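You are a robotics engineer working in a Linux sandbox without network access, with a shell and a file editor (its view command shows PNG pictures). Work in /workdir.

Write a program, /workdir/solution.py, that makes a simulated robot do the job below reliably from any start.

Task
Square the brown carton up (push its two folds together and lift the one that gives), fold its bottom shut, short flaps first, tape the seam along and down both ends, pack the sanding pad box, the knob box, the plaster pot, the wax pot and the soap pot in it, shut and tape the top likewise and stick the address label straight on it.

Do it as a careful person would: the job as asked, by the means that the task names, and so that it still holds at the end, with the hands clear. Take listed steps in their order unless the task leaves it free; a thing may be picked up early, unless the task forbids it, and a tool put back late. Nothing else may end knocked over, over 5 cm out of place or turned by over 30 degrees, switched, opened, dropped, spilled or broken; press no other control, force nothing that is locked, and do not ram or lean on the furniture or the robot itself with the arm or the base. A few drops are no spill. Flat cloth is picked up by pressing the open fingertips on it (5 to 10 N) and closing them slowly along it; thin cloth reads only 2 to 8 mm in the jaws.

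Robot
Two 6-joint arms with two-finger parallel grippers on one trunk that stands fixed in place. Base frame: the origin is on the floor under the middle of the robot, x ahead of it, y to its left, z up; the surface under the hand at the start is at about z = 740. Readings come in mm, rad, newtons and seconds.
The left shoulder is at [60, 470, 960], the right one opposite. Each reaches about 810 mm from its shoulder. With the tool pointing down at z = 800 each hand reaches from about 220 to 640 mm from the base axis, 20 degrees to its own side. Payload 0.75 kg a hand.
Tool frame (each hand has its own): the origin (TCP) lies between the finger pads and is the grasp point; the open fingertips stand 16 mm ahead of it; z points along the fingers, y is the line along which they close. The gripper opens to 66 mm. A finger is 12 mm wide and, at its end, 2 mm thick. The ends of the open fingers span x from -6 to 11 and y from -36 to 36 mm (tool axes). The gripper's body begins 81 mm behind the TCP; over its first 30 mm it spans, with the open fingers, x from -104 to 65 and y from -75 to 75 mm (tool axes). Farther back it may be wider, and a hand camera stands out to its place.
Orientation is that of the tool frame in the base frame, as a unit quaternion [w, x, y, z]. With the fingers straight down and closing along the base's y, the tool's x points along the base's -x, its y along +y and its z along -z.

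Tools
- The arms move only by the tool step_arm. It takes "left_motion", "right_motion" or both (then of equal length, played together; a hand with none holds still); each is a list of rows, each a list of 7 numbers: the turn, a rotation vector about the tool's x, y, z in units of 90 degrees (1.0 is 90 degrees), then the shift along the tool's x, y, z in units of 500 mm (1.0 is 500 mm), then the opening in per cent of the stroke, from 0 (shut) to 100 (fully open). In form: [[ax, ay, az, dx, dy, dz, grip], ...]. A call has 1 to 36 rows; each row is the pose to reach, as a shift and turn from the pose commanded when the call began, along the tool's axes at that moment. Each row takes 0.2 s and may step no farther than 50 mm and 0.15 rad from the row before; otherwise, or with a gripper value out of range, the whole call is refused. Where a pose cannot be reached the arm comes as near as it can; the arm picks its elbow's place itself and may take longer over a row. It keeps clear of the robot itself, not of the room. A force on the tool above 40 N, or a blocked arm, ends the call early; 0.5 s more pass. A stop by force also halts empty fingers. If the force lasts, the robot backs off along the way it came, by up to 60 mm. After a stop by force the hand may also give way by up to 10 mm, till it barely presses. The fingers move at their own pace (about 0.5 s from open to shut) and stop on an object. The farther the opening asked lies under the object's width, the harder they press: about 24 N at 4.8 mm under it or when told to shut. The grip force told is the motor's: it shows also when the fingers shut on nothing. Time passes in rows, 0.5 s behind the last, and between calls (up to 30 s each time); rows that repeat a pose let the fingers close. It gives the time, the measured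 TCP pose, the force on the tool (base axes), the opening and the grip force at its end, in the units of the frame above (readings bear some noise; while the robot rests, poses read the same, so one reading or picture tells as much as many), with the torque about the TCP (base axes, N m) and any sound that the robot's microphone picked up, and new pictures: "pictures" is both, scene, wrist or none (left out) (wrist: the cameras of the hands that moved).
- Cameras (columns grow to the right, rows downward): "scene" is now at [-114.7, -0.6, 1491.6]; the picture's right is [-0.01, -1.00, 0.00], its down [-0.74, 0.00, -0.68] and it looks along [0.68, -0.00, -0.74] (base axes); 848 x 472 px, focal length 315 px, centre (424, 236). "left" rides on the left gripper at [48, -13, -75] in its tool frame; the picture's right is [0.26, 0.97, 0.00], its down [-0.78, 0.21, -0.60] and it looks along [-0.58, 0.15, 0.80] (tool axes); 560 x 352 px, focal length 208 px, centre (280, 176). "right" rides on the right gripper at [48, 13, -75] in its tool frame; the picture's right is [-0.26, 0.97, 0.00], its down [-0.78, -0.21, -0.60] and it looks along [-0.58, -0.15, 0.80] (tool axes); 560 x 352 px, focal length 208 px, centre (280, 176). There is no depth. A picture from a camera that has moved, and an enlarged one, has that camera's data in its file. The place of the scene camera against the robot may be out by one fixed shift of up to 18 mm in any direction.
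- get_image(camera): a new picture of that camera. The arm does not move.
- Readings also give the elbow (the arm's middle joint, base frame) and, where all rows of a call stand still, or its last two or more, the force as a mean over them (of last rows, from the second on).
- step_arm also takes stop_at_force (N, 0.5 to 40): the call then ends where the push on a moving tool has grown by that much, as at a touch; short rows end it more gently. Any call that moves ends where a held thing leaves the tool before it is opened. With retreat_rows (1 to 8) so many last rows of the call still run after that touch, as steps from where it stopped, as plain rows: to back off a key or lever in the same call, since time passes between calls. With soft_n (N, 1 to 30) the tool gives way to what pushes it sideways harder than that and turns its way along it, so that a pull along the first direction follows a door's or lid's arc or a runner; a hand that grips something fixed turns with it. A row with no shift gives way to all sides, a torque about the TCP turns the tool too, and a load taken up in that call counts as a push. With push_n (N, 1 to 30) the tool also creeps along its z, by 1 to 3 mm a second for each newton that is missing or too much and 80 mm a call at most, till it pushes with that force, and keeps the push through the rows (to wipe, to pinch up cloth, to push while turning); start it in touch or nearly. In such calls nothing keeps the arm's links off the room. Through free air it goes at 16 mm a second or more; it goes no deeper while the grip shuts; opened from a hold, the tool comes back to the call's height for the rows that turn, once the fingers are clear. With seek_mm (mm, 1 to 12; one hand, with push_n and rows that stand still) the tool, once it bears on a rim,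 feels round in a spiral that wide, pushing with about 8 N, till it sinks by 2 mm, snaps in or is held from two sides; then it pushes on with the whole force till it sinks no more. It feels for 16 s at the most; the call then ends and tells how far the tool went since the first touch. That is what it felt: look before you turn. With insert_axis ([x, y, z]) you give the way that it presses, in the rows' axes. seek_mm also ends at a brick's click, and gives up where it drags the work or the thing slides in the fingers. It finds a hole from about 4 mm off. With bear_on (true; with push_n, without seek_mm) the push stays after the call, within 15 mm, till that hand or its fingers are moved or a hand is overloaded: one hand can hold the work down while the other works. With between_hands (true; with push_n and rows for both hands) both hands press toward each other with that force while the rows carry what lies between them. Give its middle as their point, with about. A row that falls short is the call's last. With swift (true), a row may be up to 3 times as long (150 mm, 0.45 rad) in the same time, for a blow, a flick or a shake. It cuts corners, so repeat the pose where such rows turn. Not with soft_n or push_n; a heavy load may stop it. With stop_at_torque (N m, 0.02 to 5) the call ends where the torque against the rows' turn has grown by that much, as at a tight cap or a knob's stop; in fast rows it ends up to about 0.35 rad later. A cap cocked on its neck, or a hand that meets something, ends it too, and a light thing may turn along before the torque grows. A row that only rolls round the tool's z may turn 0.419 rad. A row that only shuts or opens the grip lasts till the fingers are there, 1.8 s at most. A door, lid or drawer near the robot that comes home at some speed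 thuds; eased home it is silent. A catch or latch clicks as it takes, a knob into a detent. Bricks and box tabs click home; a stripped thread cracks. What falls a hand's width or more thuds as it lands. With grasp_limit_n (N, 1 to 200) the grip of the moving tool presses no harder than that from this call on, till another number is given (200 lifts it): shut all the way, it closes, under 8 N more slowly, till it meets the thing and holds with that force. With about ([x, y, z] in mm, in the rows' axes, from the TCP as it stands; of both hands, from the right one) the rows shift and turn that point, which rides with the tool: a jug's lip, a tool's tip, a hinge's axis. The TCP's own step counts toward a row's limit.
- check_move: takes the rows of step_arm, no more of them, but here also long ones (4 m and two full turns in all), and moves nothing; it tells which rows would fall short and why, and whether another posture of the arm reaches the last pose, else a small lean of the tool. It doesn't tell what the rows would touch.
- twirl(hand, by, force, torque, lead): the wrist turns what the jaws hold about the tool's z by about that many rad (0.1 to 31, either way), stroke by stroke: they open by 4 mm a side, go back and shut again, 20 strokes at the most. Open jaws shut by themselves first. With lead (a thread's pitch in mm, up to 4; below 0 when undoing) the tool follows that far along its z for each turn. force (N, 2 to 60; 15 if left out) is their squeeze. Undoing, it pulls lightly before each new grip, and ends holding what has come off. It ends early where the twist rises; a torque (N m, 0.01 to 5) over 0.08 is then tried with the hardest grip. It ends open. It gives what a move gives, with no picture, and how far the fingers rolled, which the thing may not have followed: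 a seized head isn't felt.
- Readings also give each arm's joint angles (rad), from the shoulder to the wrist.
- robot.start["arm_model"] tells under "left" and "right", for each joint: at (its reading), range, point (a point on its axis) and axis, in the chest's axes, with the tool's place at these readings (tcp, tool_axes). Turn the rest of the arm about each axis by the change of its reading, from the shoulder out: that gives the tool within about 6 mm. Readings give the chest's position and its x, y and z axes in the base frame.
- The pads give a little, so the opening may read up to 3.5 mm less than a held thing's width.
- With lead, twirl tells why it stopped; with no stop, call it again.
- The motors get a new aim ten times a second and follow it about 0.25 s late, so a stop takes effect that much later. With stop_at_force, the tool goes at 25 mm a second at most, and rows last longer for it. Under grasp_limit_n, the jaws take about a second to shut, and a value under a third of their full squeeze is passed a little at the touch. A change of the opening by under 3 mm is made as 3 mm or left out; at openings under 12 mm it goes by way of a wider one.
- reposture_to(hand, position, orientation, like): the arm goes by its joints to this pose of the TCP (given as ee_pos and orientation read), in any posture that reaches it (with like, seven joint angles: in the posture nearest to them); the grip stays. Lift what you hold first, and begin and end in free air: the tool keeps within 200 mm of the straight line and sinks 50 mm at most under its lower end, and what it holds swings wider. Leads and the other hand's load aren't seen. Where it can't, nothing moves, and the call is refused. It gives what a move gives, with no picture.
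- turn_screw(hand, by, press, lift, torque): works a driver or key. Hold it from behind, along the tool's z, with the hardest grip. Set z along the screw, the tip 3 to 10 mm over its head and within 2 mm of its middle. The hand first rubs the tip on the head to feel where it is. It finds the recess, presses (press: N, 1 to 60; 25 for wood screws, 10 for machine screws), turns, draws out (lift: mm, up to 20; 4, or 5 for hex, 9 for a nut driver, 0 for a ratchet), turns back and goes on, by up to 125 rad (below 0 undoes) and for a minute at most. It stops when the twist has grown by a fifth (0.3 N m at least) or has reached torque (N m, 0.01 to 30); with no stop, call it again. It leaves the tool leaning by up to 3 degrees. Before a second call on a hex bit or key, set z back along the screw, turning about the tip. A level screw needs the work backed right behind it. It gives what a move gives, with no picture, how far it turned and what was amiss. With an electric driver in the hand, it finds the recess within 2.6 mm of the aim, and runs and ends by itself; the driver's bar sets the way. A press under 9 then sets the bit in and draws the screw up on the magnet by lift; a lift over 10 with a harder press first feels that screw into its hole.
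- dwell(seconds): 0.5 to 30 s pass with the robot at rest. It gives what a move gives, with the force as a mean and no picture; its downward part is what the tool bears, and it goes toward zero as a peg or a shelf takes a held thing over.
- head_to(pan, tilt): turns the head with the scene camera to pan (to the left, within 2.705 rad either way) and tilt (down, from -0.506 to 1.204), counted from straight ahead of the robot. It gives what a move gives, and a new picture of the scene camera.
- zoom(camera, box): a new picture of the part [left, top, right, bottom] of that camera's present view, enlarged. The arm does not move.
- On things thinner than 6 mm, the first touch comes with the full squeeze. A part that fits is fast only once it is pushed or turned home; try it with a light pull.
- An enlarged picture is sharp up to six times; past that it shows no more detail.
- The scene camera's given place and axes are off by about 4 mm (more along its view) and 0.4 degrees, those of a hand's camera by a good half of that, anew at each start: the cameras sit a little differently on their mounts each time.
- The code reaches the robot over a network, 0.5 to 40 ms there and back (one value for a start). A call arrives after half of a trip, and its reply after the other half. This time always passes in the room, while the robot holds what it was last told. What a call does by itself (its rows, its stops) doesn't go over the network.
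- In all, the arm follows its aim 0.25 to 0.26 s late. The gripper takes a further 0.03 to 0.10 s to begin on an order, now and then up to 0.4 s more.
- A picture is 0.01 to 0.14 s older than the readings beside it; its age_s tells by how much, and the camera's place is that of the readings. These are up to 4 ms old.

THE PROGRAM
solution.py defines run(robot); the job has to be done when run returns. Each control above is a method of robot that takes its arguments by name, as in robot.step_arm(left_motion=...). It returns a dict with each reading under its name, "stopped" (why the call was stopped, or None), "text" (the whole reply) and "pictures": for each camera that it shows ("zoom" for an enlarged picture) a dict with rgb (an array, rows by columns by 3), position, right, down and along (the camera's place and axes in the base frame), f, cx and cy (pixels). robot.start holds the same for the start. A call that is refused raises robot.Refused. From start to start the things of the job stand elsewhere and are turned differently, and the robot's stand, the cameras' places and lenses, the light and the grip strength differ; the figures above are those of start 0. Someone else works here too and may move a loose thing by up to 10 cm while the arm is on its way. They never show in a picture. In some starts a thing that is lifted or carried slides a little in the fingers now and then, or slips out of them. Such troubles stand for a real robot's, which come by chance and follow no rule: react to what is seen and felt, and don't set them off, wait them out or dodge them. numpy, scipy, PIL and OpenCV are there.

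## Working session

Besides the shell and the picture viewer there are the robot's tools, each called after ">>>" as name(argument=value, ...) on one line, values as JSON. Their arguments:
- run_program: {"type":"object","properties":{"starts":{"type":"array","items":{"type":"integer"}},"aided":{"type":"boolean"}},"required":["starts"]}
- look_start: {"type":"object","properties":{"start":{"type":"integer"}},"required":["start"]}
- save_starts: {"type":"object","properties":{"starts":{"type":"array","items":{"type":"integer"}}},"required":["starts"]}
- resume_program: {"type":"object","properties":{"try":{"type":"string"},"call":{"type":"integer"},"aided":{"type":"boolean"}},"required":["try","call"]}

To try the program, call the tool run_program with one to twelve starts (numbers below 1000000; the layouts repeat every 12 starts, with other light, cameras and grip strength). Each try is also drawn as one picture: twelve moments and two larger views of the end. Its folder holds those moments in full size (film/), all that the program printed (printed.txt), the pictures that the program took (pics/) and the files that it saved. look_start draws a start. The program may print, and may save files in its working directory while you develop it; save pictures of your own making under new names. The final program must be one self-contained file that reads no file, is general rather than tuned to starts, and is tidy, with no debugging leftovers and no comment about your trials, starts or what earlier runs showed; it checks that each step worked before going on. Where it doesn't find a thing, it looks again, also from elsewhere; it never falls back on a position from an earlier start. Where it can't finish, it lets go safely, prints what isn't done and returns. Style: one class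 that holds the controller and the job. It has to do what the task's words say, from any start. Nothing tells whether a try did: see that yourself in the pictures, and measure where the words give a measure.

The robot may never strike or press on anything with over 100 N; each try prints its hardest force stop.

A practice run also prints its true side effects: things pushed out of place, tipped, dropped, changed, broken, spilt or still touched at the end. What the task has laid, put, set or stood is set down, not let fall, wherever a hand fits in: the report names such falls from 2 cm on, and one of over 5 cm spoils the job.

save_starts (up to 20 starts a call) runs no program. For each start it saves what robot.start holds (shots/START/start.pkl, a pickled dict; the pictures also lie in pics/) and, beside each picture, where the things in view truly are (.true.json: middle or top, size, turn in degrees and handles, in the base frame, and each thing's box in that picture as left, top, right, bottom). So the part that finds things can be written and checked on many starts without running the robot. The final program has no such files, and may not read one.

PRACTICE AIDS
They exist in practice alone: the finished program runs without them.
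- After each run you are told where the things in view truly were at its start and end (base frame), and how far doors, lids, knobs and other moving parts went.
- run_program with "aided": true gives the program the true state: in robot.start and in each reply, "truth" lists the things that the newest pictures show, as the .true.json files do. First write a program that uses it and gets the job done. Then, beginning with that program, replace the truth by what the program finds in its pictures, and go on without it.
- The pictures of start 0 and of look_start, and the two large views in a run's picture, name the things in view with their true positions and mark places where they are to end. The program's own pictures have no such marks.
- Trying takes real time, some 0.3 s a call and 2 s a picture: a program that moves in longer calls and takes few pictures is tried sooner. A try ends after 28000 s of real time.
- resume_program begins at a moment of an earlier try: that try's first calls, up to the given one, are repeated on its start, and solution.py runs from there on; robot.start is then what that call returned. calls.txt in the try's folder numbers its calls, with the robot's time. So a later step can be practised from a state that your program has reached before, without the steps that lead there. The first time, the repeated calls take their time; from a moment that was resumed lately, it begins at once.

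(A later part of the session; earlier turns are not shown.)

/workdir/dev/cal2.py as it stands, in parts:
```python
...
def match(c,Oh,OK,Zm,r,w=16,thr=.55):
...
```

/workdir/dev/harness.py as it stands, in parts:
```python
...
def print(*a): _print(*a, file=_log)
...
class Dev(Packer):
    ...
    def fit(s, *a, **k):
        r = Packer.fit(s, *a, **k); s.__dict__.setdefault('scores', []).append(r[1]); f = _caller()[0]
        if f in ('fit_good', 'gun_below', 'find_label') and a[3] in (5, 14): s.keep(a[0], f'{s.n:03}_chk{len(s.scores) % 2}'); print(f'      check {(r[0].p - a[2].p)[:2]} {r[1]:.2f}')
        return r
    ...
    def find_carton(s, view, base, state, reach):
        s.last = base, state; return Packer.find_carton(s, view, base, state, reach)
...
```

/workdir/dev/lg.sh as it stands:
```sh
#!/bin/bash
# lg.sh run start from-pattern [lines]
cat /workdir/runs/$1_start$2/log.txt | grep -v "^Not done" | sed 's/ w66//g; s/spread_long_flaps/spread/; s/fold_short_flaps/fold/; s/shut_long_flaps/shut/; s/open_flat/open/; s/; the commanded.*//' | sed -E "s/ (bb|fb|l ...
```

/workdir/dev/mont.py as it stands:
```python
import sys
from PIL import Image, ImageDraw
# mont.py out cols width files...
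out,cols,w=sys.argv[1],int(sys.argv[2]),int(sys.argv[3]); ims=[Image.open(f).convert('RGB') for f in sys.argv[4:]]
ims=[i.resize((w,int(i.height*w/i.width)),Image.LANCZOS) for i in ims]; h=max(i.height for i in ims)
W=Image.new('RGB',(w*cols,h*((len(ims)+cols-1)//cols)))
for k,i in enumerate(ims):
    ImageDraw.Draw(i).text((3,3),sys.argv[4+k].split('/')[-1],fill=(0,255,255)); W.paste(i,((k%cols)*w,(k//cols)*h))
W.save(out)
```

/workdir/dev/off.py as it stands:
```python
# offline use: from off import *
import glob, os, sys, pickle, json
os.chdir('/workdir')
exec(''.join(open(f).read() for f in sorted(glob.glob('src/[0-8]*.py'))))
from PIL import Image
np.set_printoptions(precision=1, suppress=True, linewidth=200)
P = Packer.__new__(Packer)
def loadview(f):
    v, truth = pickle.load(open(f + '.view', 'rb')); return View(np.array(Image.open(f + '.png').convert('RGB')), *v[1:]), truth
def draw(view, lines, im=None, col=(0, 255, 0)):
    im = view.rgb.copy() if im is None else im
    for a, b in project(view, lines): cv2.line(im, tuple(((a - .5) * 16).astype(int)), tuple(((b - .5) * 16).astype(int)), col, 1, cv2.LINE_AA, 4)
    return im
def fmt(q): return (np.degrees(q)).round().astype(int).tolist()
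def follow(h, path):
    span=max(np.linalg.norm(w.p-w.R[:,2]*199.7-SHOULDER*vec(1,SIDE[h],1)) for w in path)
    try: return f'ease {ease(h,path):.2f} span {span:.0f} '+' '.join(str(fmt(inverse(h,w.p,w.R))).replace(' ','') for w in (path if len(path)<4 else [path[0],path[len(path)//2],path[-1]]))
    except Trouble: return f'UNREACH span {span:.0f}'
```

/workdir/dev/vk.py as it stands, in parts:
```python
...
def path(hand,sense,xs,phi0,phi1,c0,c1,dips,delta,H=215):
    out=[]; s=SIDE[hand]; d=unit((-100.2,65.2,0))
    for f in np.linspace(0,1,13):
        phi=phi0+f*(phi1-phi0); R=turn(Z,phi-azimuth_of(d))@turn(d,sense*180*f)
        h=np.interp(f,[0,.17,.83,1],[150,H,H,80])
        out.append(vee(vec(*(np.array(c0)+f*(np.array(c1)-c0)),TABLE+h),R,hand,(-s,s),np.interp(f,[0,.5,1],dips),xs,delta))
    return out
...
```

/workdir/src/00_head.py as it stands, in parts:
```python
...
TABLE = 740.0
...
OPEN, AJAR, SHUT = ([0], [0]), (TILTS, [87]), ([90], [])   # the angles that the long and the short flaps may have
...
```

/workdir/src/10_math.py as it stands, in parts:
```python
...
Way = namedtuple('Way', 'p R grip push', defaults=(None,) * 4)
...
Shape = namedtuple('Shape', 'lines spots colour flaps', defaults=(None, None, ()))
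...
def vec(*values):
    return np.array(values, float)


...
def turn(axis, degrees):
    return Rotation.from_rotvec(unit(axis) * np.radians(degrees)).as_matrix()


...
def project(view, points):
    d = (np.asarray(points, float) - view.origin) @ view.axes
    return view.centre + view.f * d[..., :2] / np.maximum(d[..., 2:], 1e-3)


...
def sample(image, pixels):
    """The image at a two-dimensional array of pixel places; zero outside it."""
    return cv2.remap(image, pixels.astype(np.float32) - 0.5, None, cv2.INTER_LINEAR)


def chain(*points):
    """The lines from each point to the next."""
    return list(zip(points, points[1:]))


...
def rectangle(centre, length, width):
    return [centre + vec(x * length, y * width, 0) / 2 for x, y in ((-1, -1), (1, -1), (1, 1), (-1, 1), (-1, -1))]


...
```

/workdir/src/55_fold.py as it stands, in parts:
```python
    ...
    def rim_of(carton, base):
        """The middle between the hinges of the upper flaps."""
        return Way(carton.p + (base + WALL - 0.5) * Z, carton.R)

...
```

```bash
cd /workdir; W=170 dev/lg.sh 070 25 '== step 14' 30 | sed 's/||[^l]*lab/lab/' | grep -v take_label; F=($(ls runs/070_start25/*stick*)); python dev/mont.py tmp/m.png 2 700 ${F[0]} ${F[1]} ${F[3]} ${F[-1]}
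```

```text
== step 14 stick the label on
[679] see carton (402,-32)-38.5 0.54  | true (403,-32)-39.0 
[680] see label (458,-441)-5.0 0.85  | true (457,-440)-95.0 
      check [0. 0.] 0.84
[699] stick_label:17 | r(-43,-59,146) e(2,-1,1)1d F(-0,-4,4) w0 || (457,35,792)-39/90 bt90 ft90 lt90 lw89 rt90 lab(376,-63,877)-128/20
[703] stick_label:19 | r(-47,-59,115) e(-1,1,1)0d F(1,3,-6) w0 || (457,35,792)-39/90 bt90 ft90 lt90 lw89 rt90 lab(376,-58,852)-126/7
[707] stick_label:22 | l(-3,-21,115) e(-3,1,-2)1d F(0,-0,1) w0 || (457,35,792)-39/90 bt90 ft90 lt90 lw89 rt90 lab(378,-60,852)-126/7
[712] stick_label:24 | l(8,-36,109) e(3,-0,3)1d F(1,-1,8) w0 || (457,35,792)-39/90 bt90 ft90 lt90 lw89 rt90 lab(379,-60,852)-126/10
[714] stick_label:25 | r(-43,-59,118) e(2,-2,-0)1d F(0,2,-5) w13 || (457,35,792)-39/90 bt90 ft90 lt90 lw89 rt90 lab(379,-61,852)-126/0
[716] stick_label:26 | r(-49,-86,124) e(2,-2,0)1d F(1,3,-4) w13 || (457,35,792)-39/90 bt90 ft90 lt90 lw89 rt90 lab(378,-60,847)-126/0
[718] stick_label:27 | r(-54,-109,236) e(0,-3,2)0d F(0,2,-4) w13 || (457,35,792)-39/90 bt90 ft90 lt90 lw89 rt90 lab(378,-60,847)-126/0
[722] stick_label:29 | l(4,-34,107) e(1,3,-7)1d F(1,-1,-3) w0 || (457,35,792)-39/90 bt90 ft90 lt90 lw89 rt90 lab(378,-60,846)-126/0
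[725] stick_label:31 | l(-51,-9,112) e(-1,4,-3)1d F(1,-0,-2) w0 || (457,35,792)-39/90 bt90 ft90 lt90 lw89 rt90 lab(378,-60,845)-126/0
[727] stick_label:31 | l(47,-30,110) e(1,2,-5)1d F(-1,2,-2) w0 || (457,35,792)-39/90 bt90 ft90 lt90 rt90 lab(379,-61,845)-126/0
[729] stick_label:31 | l(-50,-48,110) e(1,4,-4)1d F(1,-0,-4) w0 || (457,35,792)-39/90 bt90 ft90 lt90 lw89 rt90 lab(378,-61,845)-126/0
[731] stick_label:31 | l(46,-70,107) e(-0,2,-8)1d F(0,0,-3) w0 || (457,34,792)-39/90 bt90 ft90 lt90 rt90 lab(379,-62,845)-126/0
[733] stick_label:32 | l(48,-72,218) e(0,-1,-7)1d F(1,-2,-3) w0 || (457,34,792)-39/90 bt90 ft90 lt90 lw89 rt90 lab(379,-62,845)-126/0
[736] see label (381,-63)-35.8 0.83  | true (379,-62)-126.0 
[737] see carton (403,-33)-37.8 0.58  | true (404,-34)-39.0 
== saved c14 at call 737 t 1049.5 wall 2216
```

View /workdir/tmp/m.png

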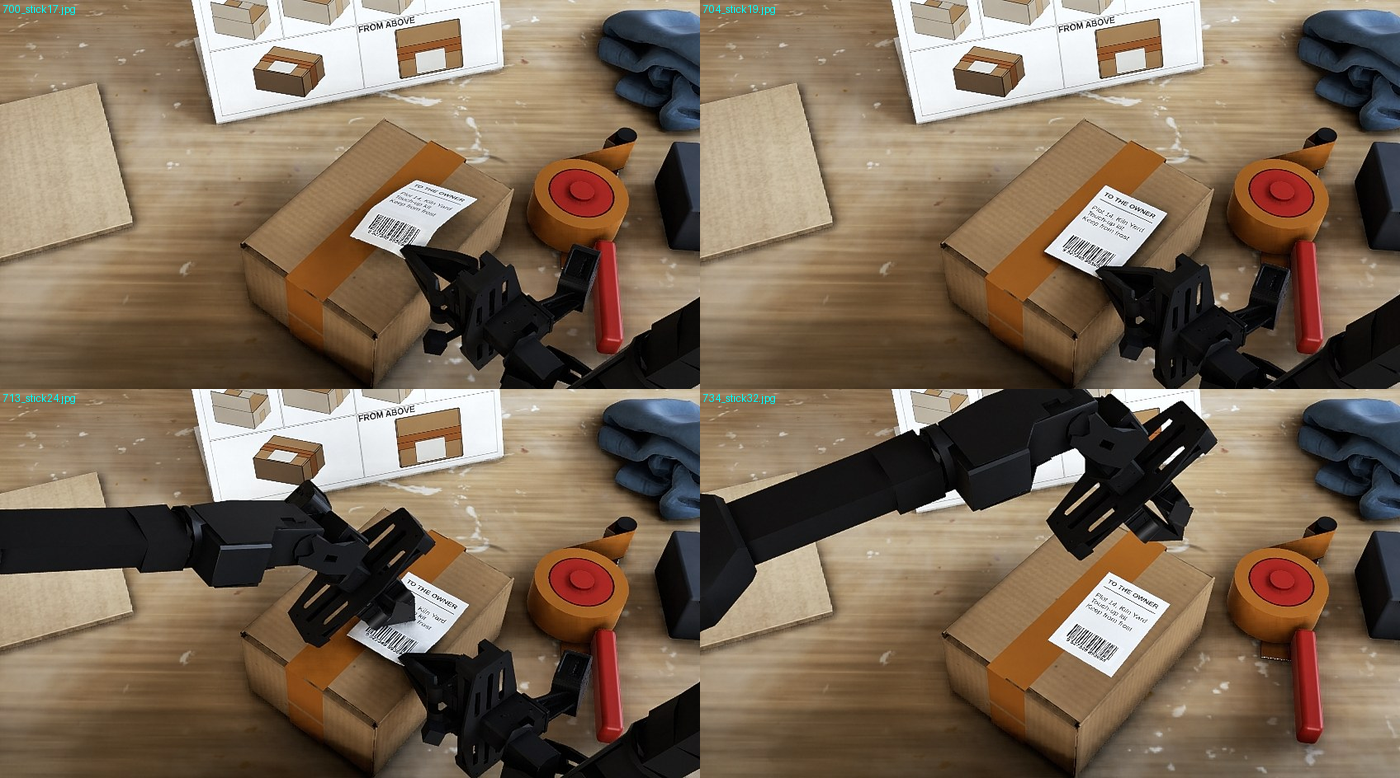

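```bash
cd /workdir; cat > dev/hy.py <<'EOF'
import sys,time; sys.path.insert(0,'/workdir/dev')
from off import *
import re
def shape(view,base,state):
    got=[]
    P.found=lambda v,s,*a:got.append(s); P.find_carton(view,base,state,0); return got[0]
rows=[]
for d in sorted(glob.glob('runs/070_start2*')):
    step=0
    for l in open(d+'/log.txt'):
        if m:=re.match(r'== step (\d+)',l): step=int(m[1]); k=0
        if m:=re.match(r'\[(\d+)\] see carton \((-?\d+),(-?\d+)\)(-?[\d.]+)',l):
            k+=1
            if step not in (3,4,5,6,12,13) : continue
            view,truth=loadview(f'{d}/{int(m[1]):03}_see'); P.carton=Way(vec(int(m[2]),int(m[3]),TABLE),turn(Z,float(m[4])))
            T={''.join(w[0] for w in n.split()[2:4]):v['now'] for n,v in truth.items() if 'now' in v}
            sc=[P.fit(view,shape(view,b,s),P.carton,12,3,0.012)[1] for b,s in((83,OPEN),(83,AJAR),(83,SHUT),(0,OPEN),(0,AJAR),(0,SHUT))]
            base=83 if step<6 or (step==6 and k==1) else 0
            rim=P.rim_of(P.carton,base)
            pts=np.array([list(product(a,(-26,-20,-14,14,20,26),[3])) for a in((16,22,28),(50,60,70))])@rim.R.T+rim.p
            mid,bes=np.log(sample(cv2.blur(view.rgb,(3,3)),project(view,pts))+20.0)
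            g=np.abs(mid-np.median(bes,0))
            e='b' if base else 't'
            rows.append((step,k,d[-2:],m[1],' '.join(f'{s:.2f}' for s in sc),[round(T.get(a+e,-99)) for a in 'fblr'],f'gap {(g.max(1)>.3).mean():.2f} R {(g[:,0]>.3).mean():.2f} R2 {(g[:,0]>.2).mean():.2f}'))
seen={}
for r in sorted(rows):
    seen[r[:2]]=seen.get(r[:2],0)+1
    if seen[r[:2]]<=3 and (r[1]<=2 or r[0] in (13,6) or r[1] in (4,5)): print(*r)
EOF
python dev/hy.py
```

```text
3 1 24 140 0.59 0.42 0.42 0.48 0.32 0.33 [0, 0, 0, 0] gap 0.56 R 0.56 R2 0.94
3 1 25 143 0.54 0.42 0.43 0.49 0.34 0.30 [1, 0, 0, 0] gap 0.44 R 0.44 R2 0.94
3 1 26 141 0.56 0.41 0.42 0.44 0.32 0.28 [1, 0, 0, 0] gap 0.44 R 0.44 R2 0.78
4 1 24 141 0.59 0.42 0.43 0.48 0.33 0.32 [0, 0, 0, 0] gap 0.39 R 0.39 R2 0.94
4 1 25 144 0.56 0.43 0.43 0.51 0.35 0.31 [1, 0, 0, 0] gap 0.72 R 0.72 R2 0.94
4 1 26 142 0.56 0.41 0.43 0.45 0.30 0.29 [1, 0, 0, 0] gap 0.50 R 0.50 R2 0.67
4 2 24 170 0.33 0.49 0.52 0.37 0.30 0.30 [31, -1, 87, 84] gap 0.39 R 0.33 R2 0.61
4 2 25 171 0.32 0.49 0.50 0.37 0.33 0.32 [30, -1, 86, 84] gap 0.44 R 0.44 R2 0.78
4 2 26 171 0.37 0.48 0.48 0.35 0.28 0.29 [31, -1, 85, 86] gap 0.39 R 0.33 R2 0.33
5 1 24 171 0.31 0.47 0.52 0.38 0.32 0.31 [31, -1, 87, 84] gap 0.39 R 0.33 R2 0.50
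5 1 25 172 0.33 0.46 0.49 0.38 0.33 0.33 [30, -1, 86, 84] gap 0.50 R 0.44 R2 0.67
5 1 26 172 0.37 0.48 0.49 0.38 0.28 0.30 [31, -1, 85, 86] gap 0.44 R 0.39 R2 0.94
5 2 24 192 0.21 0.38 0.47 0.33 0.30 0.28 [90, 90, 90, 90] gap 0.00 R 0.00 R2 0.00
5 2 25 196 0.19 0.38 0.48 0.33 0.31 0.29 [89, 90, 90, 90] gap 0.00 R 0.00 R2 0.00
5 2 26 194 0.26 0.40 0.50 0.31 0.27 0.27 [90, 90, 90, 90] gap 0.00 R 0.00 R2 0.00
5 4 24 294 0.26 0.56 0.64 0.36 0.27 0.27 [-99, -99, -99, -99] gap 0.00 R 0.00 R2 0.00
5 4 27 299 0.24 0.44 0.38 0.32 0.33 0.26 [-99, -99, 88, -99] gap 0.00 R 0.00 R2 0.00
5 4 29 319 0.22 0.58 0.70 0.44 0.29 0.27 [-99, -99, -99, -99] gap 0.00 R 0.00 R2 0.00
5 5 24 318 0.25 0.36 0.45 0.30 0.31 0.28 [90, 90, 90, 90] gap 0.00 R 0.00 R2 0.00
5 5 27 316 0.16 0.45 0.49 0.35 0.29 0.25 [51, 51, 88, 88] gap 1.00 R 0.94 R2 1.00
5 5 29 340 0.17 0.35 0.46 0.35 0.34 0.29 [90, 90, 90, 90] gap 0.00 R 0.00 R2 0.00
6 1 24 532 0.21 0.43 0.52 0.34 0.28 0.29 [90, 90, 90, 90] gap 0.33 R 0.00 R2 0.00
6 1 25 297 0.20 0.48 0.49 0.35 0.30 0.28 [89, 90, 90, 90] gap 0.33 R 0.00 R2 0.00
6 1 26 293 0.29 0.46 0.51 0.35 0.36 0.24 [90, 90, 90, 90] gap 0.33 R 0.00 R2 0.00
6 2 24 551 0.22 0.39 0.50 0.52 0.39 0.42 [1, 0, 0, 0] gap 0.28 R 0.28 R2 0.39
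6 2 25 313 0.22 0.47 0.48 0.36 0.27 0.24 [-99, -99, -99, -99] gap 0.50 R 0.00 R2 0.00
6 2 26 312 0.25 0.40 0.53 0.54 0.40 0.41 [1, 0, 0, 0] gap 0.50 R 0.50 R2 0.61
6 3 25 332 0.22 0.37 0.50 0.54 0.43 0.46 [1, 0, 0, 0] gap 0.33 R 0.33 R2 0.61
6 3 28 331 0.21 0.38 0.49 0.53 0.40 0.43 [-1, -1, 0, 0] gap 0.28 R 0.28 R2 0.44
12 1 24 772 0.20 0.42 0.48 0.57 0.42 0.39 [1, 0, 0, 0] gap 1.00 R 1.00 R2 1.00
12 1 25 535 0.23 0.44 0.48 0.57 0.40 0.44 [1, 0, -1, 0] gap 1.00 R 1.00 R2 1.00
12 1 26 519 0.25 0.44 0.49 0.54 0.38 0.39 [1, 0, -1, 1] gap 0.89 R 0.89 R2 1.00
12 2 24 801 0.07 0.25 0.20 0.35 0.47 0.48 [-1, 32, 82, 88] gap 0.50 R 0.50 R2 0.50
12 2 25 565 0.09 0.25 0.17 0.34 0.46 0.46 [-1, 30, 84, 87] gap 0.50 R 0.50 R2 0.50
12 2 26 552 0.09 0.23 0.15 0.32 0.46 0.48 [-1, 31, 85, 86] gap 1.00 R 1.00 R2 1.00
13 1 24 802 0.10 0.27 0.23 0.37 0.47 0.46 [-1, 32, 82, 88] gap 0.50 R 0.50 R2 0.50
13 1 25 566 0.08 0.25 0.19 0.34 0.47 0.46 [-1, 30, 84, 87] gap 0.50 R 0.50 R2 0.50
13 1 26 553 0.08 0.24 0.16 0.32 0.47 0.47 [-1, 31, 85, 86] gap 1.00 R 1.00 R2 1.00
13 2 24 815 0.05 0.18 0.11 0.31 0.44 0.43 [-99, -99, -99, -99] gap 0.56 R 0.50 R2 0.56
13 2 25 590 0.06 0.16 0.16 0.21 0.41 0.53 [90, 90, 90, -99] gap 0.00 R 0.00 R2 0.00
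13 2 26 577 0.04 0.15 0.17 0.22 0.40 0.54 [90, 88, 90, 90] gap 0.00 R 0.00 R2 0.00
13 3 24 831 0.10 0.25 0.18 0.36 0.46 0.43 [1, 32, 82, 88] gap 0.50 R 0.50 R2 0.50
13 3 25 673 0.05 0.15 0.23 0.21 0.46 0.54 [90, 90, -99, 90] gap 0.33 R 0.00 R2 0.00
13 3 26 661 0.03 0.11 0.18 0.18 0.48 0.55 [90, 89, -99, 90] gap 0.33 R 0.00 R2 0.00
13 4 24 845 0.07 0.19 0.09 0.29 0.43 0.41 [-99, -99, -99, -99] gap 1.00 R 0.50 R2 1.00
13 4 26 674 0.03 0.13 0.19 0.19 0.49 0.60 [-99, -99, -99, -99] gap 0.33 R 0.00 R2 0.00
13 4 27 844 0.04 0.18 0.22 0.12 0.45 0.51 [-99, -99, -99, -99] gap 0.33 R 0.00 R2 0.00
13 5 24 862 0.12 0.26 0.16 0.36 0.45 0.43 [1, 32, 82, 88] gap 0.50 R 0.50 R2 0.50
13 5 26 695 0.06 0.13 0.15 0.18 0.34 0.42 [90, 89, 90, -99] gap 0.33 R 0.00 R2 0.00
13 5 27 859 -0.00 0.17 0.20 0.21 0.48 0.54 [90, 89, 90, 90] gap 0.33 R 0.00 R2 0.00
13 6 24 885 0.08 0.17 0.15 0.20 0.38 0.46 [90, 90, 90, -99] gap 0.00 R 0.00 R2 0.00
13 6 26 704 0.02 0.11 0.16 0.18 0.48 0.56 [-99, -99, -99, -99] gap 0.33 R 0.00 R2 0.00
13 6 27 880 0.05 0.17 0.20 0.15 0.31 0.37 [90, 89, 90, -99] gap 0.33 R 0.00 R2 0.00
13 7 24 982 0.07 0.16 0.18 0.20 0.45 0.50 [90, 90, -99, 90] gap 0.11 R 0.00 R2 0.00
13 7 26 728 0.05 0.13 0.16 0.15 0.32 0.38 [90, 89, 90, 90] gap 0.33 R 0.00 R2 0.00
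13 7 27 889 -0.00 0.10 0.19 0.17 0.44 0.50 [-99, -99, -99, -99] gap 0.33 R 0.00 R2 0.00
13 8 27 911 0.06 0.15 0.16 0.16 0.32 0.35 [90, 89, 90, -99] gap 0.33 R 0.00 R2 0.00
```

```bash
cd /workdir; cat > dev/hy2.py <<'EOF'
import sys,time; sys.path.insert(0,'/workdir/dev')
from off import *
import re
def shape(view,base,state):
    got=[]
    P.found=lambda v,s,*a:got.append(s); P.find_carton(view,base,state,0); return got[0]
def sleeve(angle):
    lean, top = 85 * np.cos(np.radians(angle)) * X, (170 * np.sin(np.radians(angle)) + 5) * Z
    lines = chain(vec(-118, -135, 2) - lean, vec(118, -135, 2) - lean)
    lines += [(vec(x, -131, 8) - lean, vec(x, -131, -6) + top + lean) for x in (-122, 122)]
    lines += [(vec(x, -50, 0) + top + lean, vec(x, 50, 0) + top + lean) for x in (-123.5, 123.5)]
    return Shape(lines + chain(*rectangle(top + lean, 236, 270)))
for d in sorted(glob.glob('runs/070_start2*')):
    step=0
    for l in open(d+'/log.txt'):
        if m:=re.match(r'== step (\d+)',l): step=int(m[1])
        if step in (2,3) and (m:=re.match(r'\[(\d+)\] see (opened )?carton \((-?\d+),(-?\d+)\)(-?[\d.]+)',l)):
            view,truth=loadview(f'{d}/{int(m[1]):03}_see'); P.carton=Way(vec(int(m[3]),int(m[4]),TABLE),turn(Z,float(m[5])))
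            t=time.time(); a=max(P.fit(view,sleeve(a),P.carton,90,20)[1] for a in (78,82,86,90)); b=P.fit(view,shape(view,83,OPEN),P.carton,110,27,0.012)[1]; c=P.fit(view,shape(view,83,OPEN),P.carton,110,27)[1]
            print(d[-2:],step,f'sleeve {a:.2f} standing {b:.2f} {c:.2f}',l.split('|')[0][-12:],f'{time.time()-t:.1f}')
EOF
python dev/hy2.py; grep -h "stand_up:1[01]\|carry_round:5" runs/070_start2[456]/log.txt | cut -c1-150
```

```text
24 2 sleeve 0.52 standing 0.24 0.21 6.8 0.54 94  2.1
24 3 sleeve 0.30 standing 0.59 0.48 -39.0 0.59   2.4
25 2 sleeve 0.54 standing 0.20 0.17 3.6 0.54 82  2.3
25 3 sleeve 0.34 standing 0.54 0.45 -39.0 0.54   2.4
26 2 sleeve 0.57 standing 0.21 0.22 6.0 0.56 82  2.2
26 3 sleeve 0.28 standing 0.56 0.47 -39.3 0.55   2.2
27 2 sleeve 0.53 standing 0.19 0.20 9.1 0.53 86  2.1
27 3 sleeve 0.32 standing 0.53 0.44 -38.7 0.53   1.9
28 2 sleeve 0.54 standing 0.18 0.19 3.3 0.55 86  2.1
28 3 sleeve 0.29 standing 0.52 0.43 -38.7 0.52   2.4
29 2 sleeve 0.51 standing 0.20 0.17 9.1 0.51 86  2.2
29 3 sleeve 0.31 standing 0.56 0.46 -38.7 0.56   2.2
[109] stand_up:10 | l(322,119,827) e(2,2,-2)1d F(-2,4,2) w52 | r(335,-130,827) e(1,-3,-2)1d F(-2,-4,2) w53 || (433,-9,742)-87/0 lw94
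[111] stand_up:11 | l(323,116,827) e(3,-1,-1)1d F(-1,-1,1) w2 | r(335,-128,827) e(1,-1,-2)1d F(-2,-5,2) w2 || (433,-4,742)-88/0 lw91 rb-0.8
[129] carry_round:5 | l(389,107,973) e(1,0,-5)0d F(4,-4,-0) w2 | r(391,-137,977) e(-1,-0,-2)0d F(3,6,0) w2 || (299,-20,877)-90/90 lw91
[558] carry_round:5 | l(459,99,900) e(2,-0,4)1d F(6,-6,10) w2 | r(372,-129,894) e(-1,-0,-2)1d F(-1,-1,2) w2 || (494,-48,792)-113/90 lb90 lw88 rb90
[112] stand_up:10 | l(339,129,828) e(1,1,-0)0d F(-2,3,2) w52 | r(324,-115,831) e(1,-0,2)1d F(-3,-4,2) w53 || (431,7,742)-94/0 fb0.8 lw84
[114] stand_up:11 | l(340,128,828) e(2,0,-1)0d F(-2,5,2) w2 | r(324,-114,830) e(1,1,2)1d F(-1,-2,2) w3 || (432,4,742)-94/0 fb0.8 lb1.1 lw89
[132] carry_round:5 | l(388,106,973) e(-0,-1,-5)1d F(2,-1,0) w2 | r(391,-137,978) e(-1,-0,-1)0d F(2,3,-0) w3 || (295,-15,877)-90/90 fb0.8 lw91
[340] carry_round:5 | l(454,101,900) e(-1,1,5)1d F(2,0,5) w2 | r(370,-128,897) e(1,0,1)1d F(0,2,5) w3 || (490,-44,795)-112/91 lb90 lw89 rb90
[110] stand_up:10 | l(342,118,828) e(1,-0,-1)0d F(-3,5,3) w53 | r(316,-126,828) e(0,-2,-0)1d F(-2,-4,3) w53 || (432,0,742)-95/0 fb0.9 lw83
[112] stand_up:11 | l(343,118,827) e(1,-1,-1)0d F(-3,4,1) w2 | r(317,-124,828) e(1,-0,-1)1d F(-2,-5,1) w3 || (432,-7,742)-95/0 fb0.9 lw90
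[130] carry_round:5 | l(390,105,974) e(2,-1,-4)0d F(3,-4,-0) w2 | r(392,-137,976) e(-0,0,-3)1d F(5,4,-0) w3 || (310,-13,877)-90/90 fb0.9 lw92 rb0.8
[320] carry_round:5 | l(456,97,895) e(-2,2,-1)1d F(-1,1,2) w2 | r(367,-130,893) e(-1,1,-2)0d F(0,1,4) w2 || (492,-42,793)-111/90 ft0.9 lb90 lt-0.8 lw9
```

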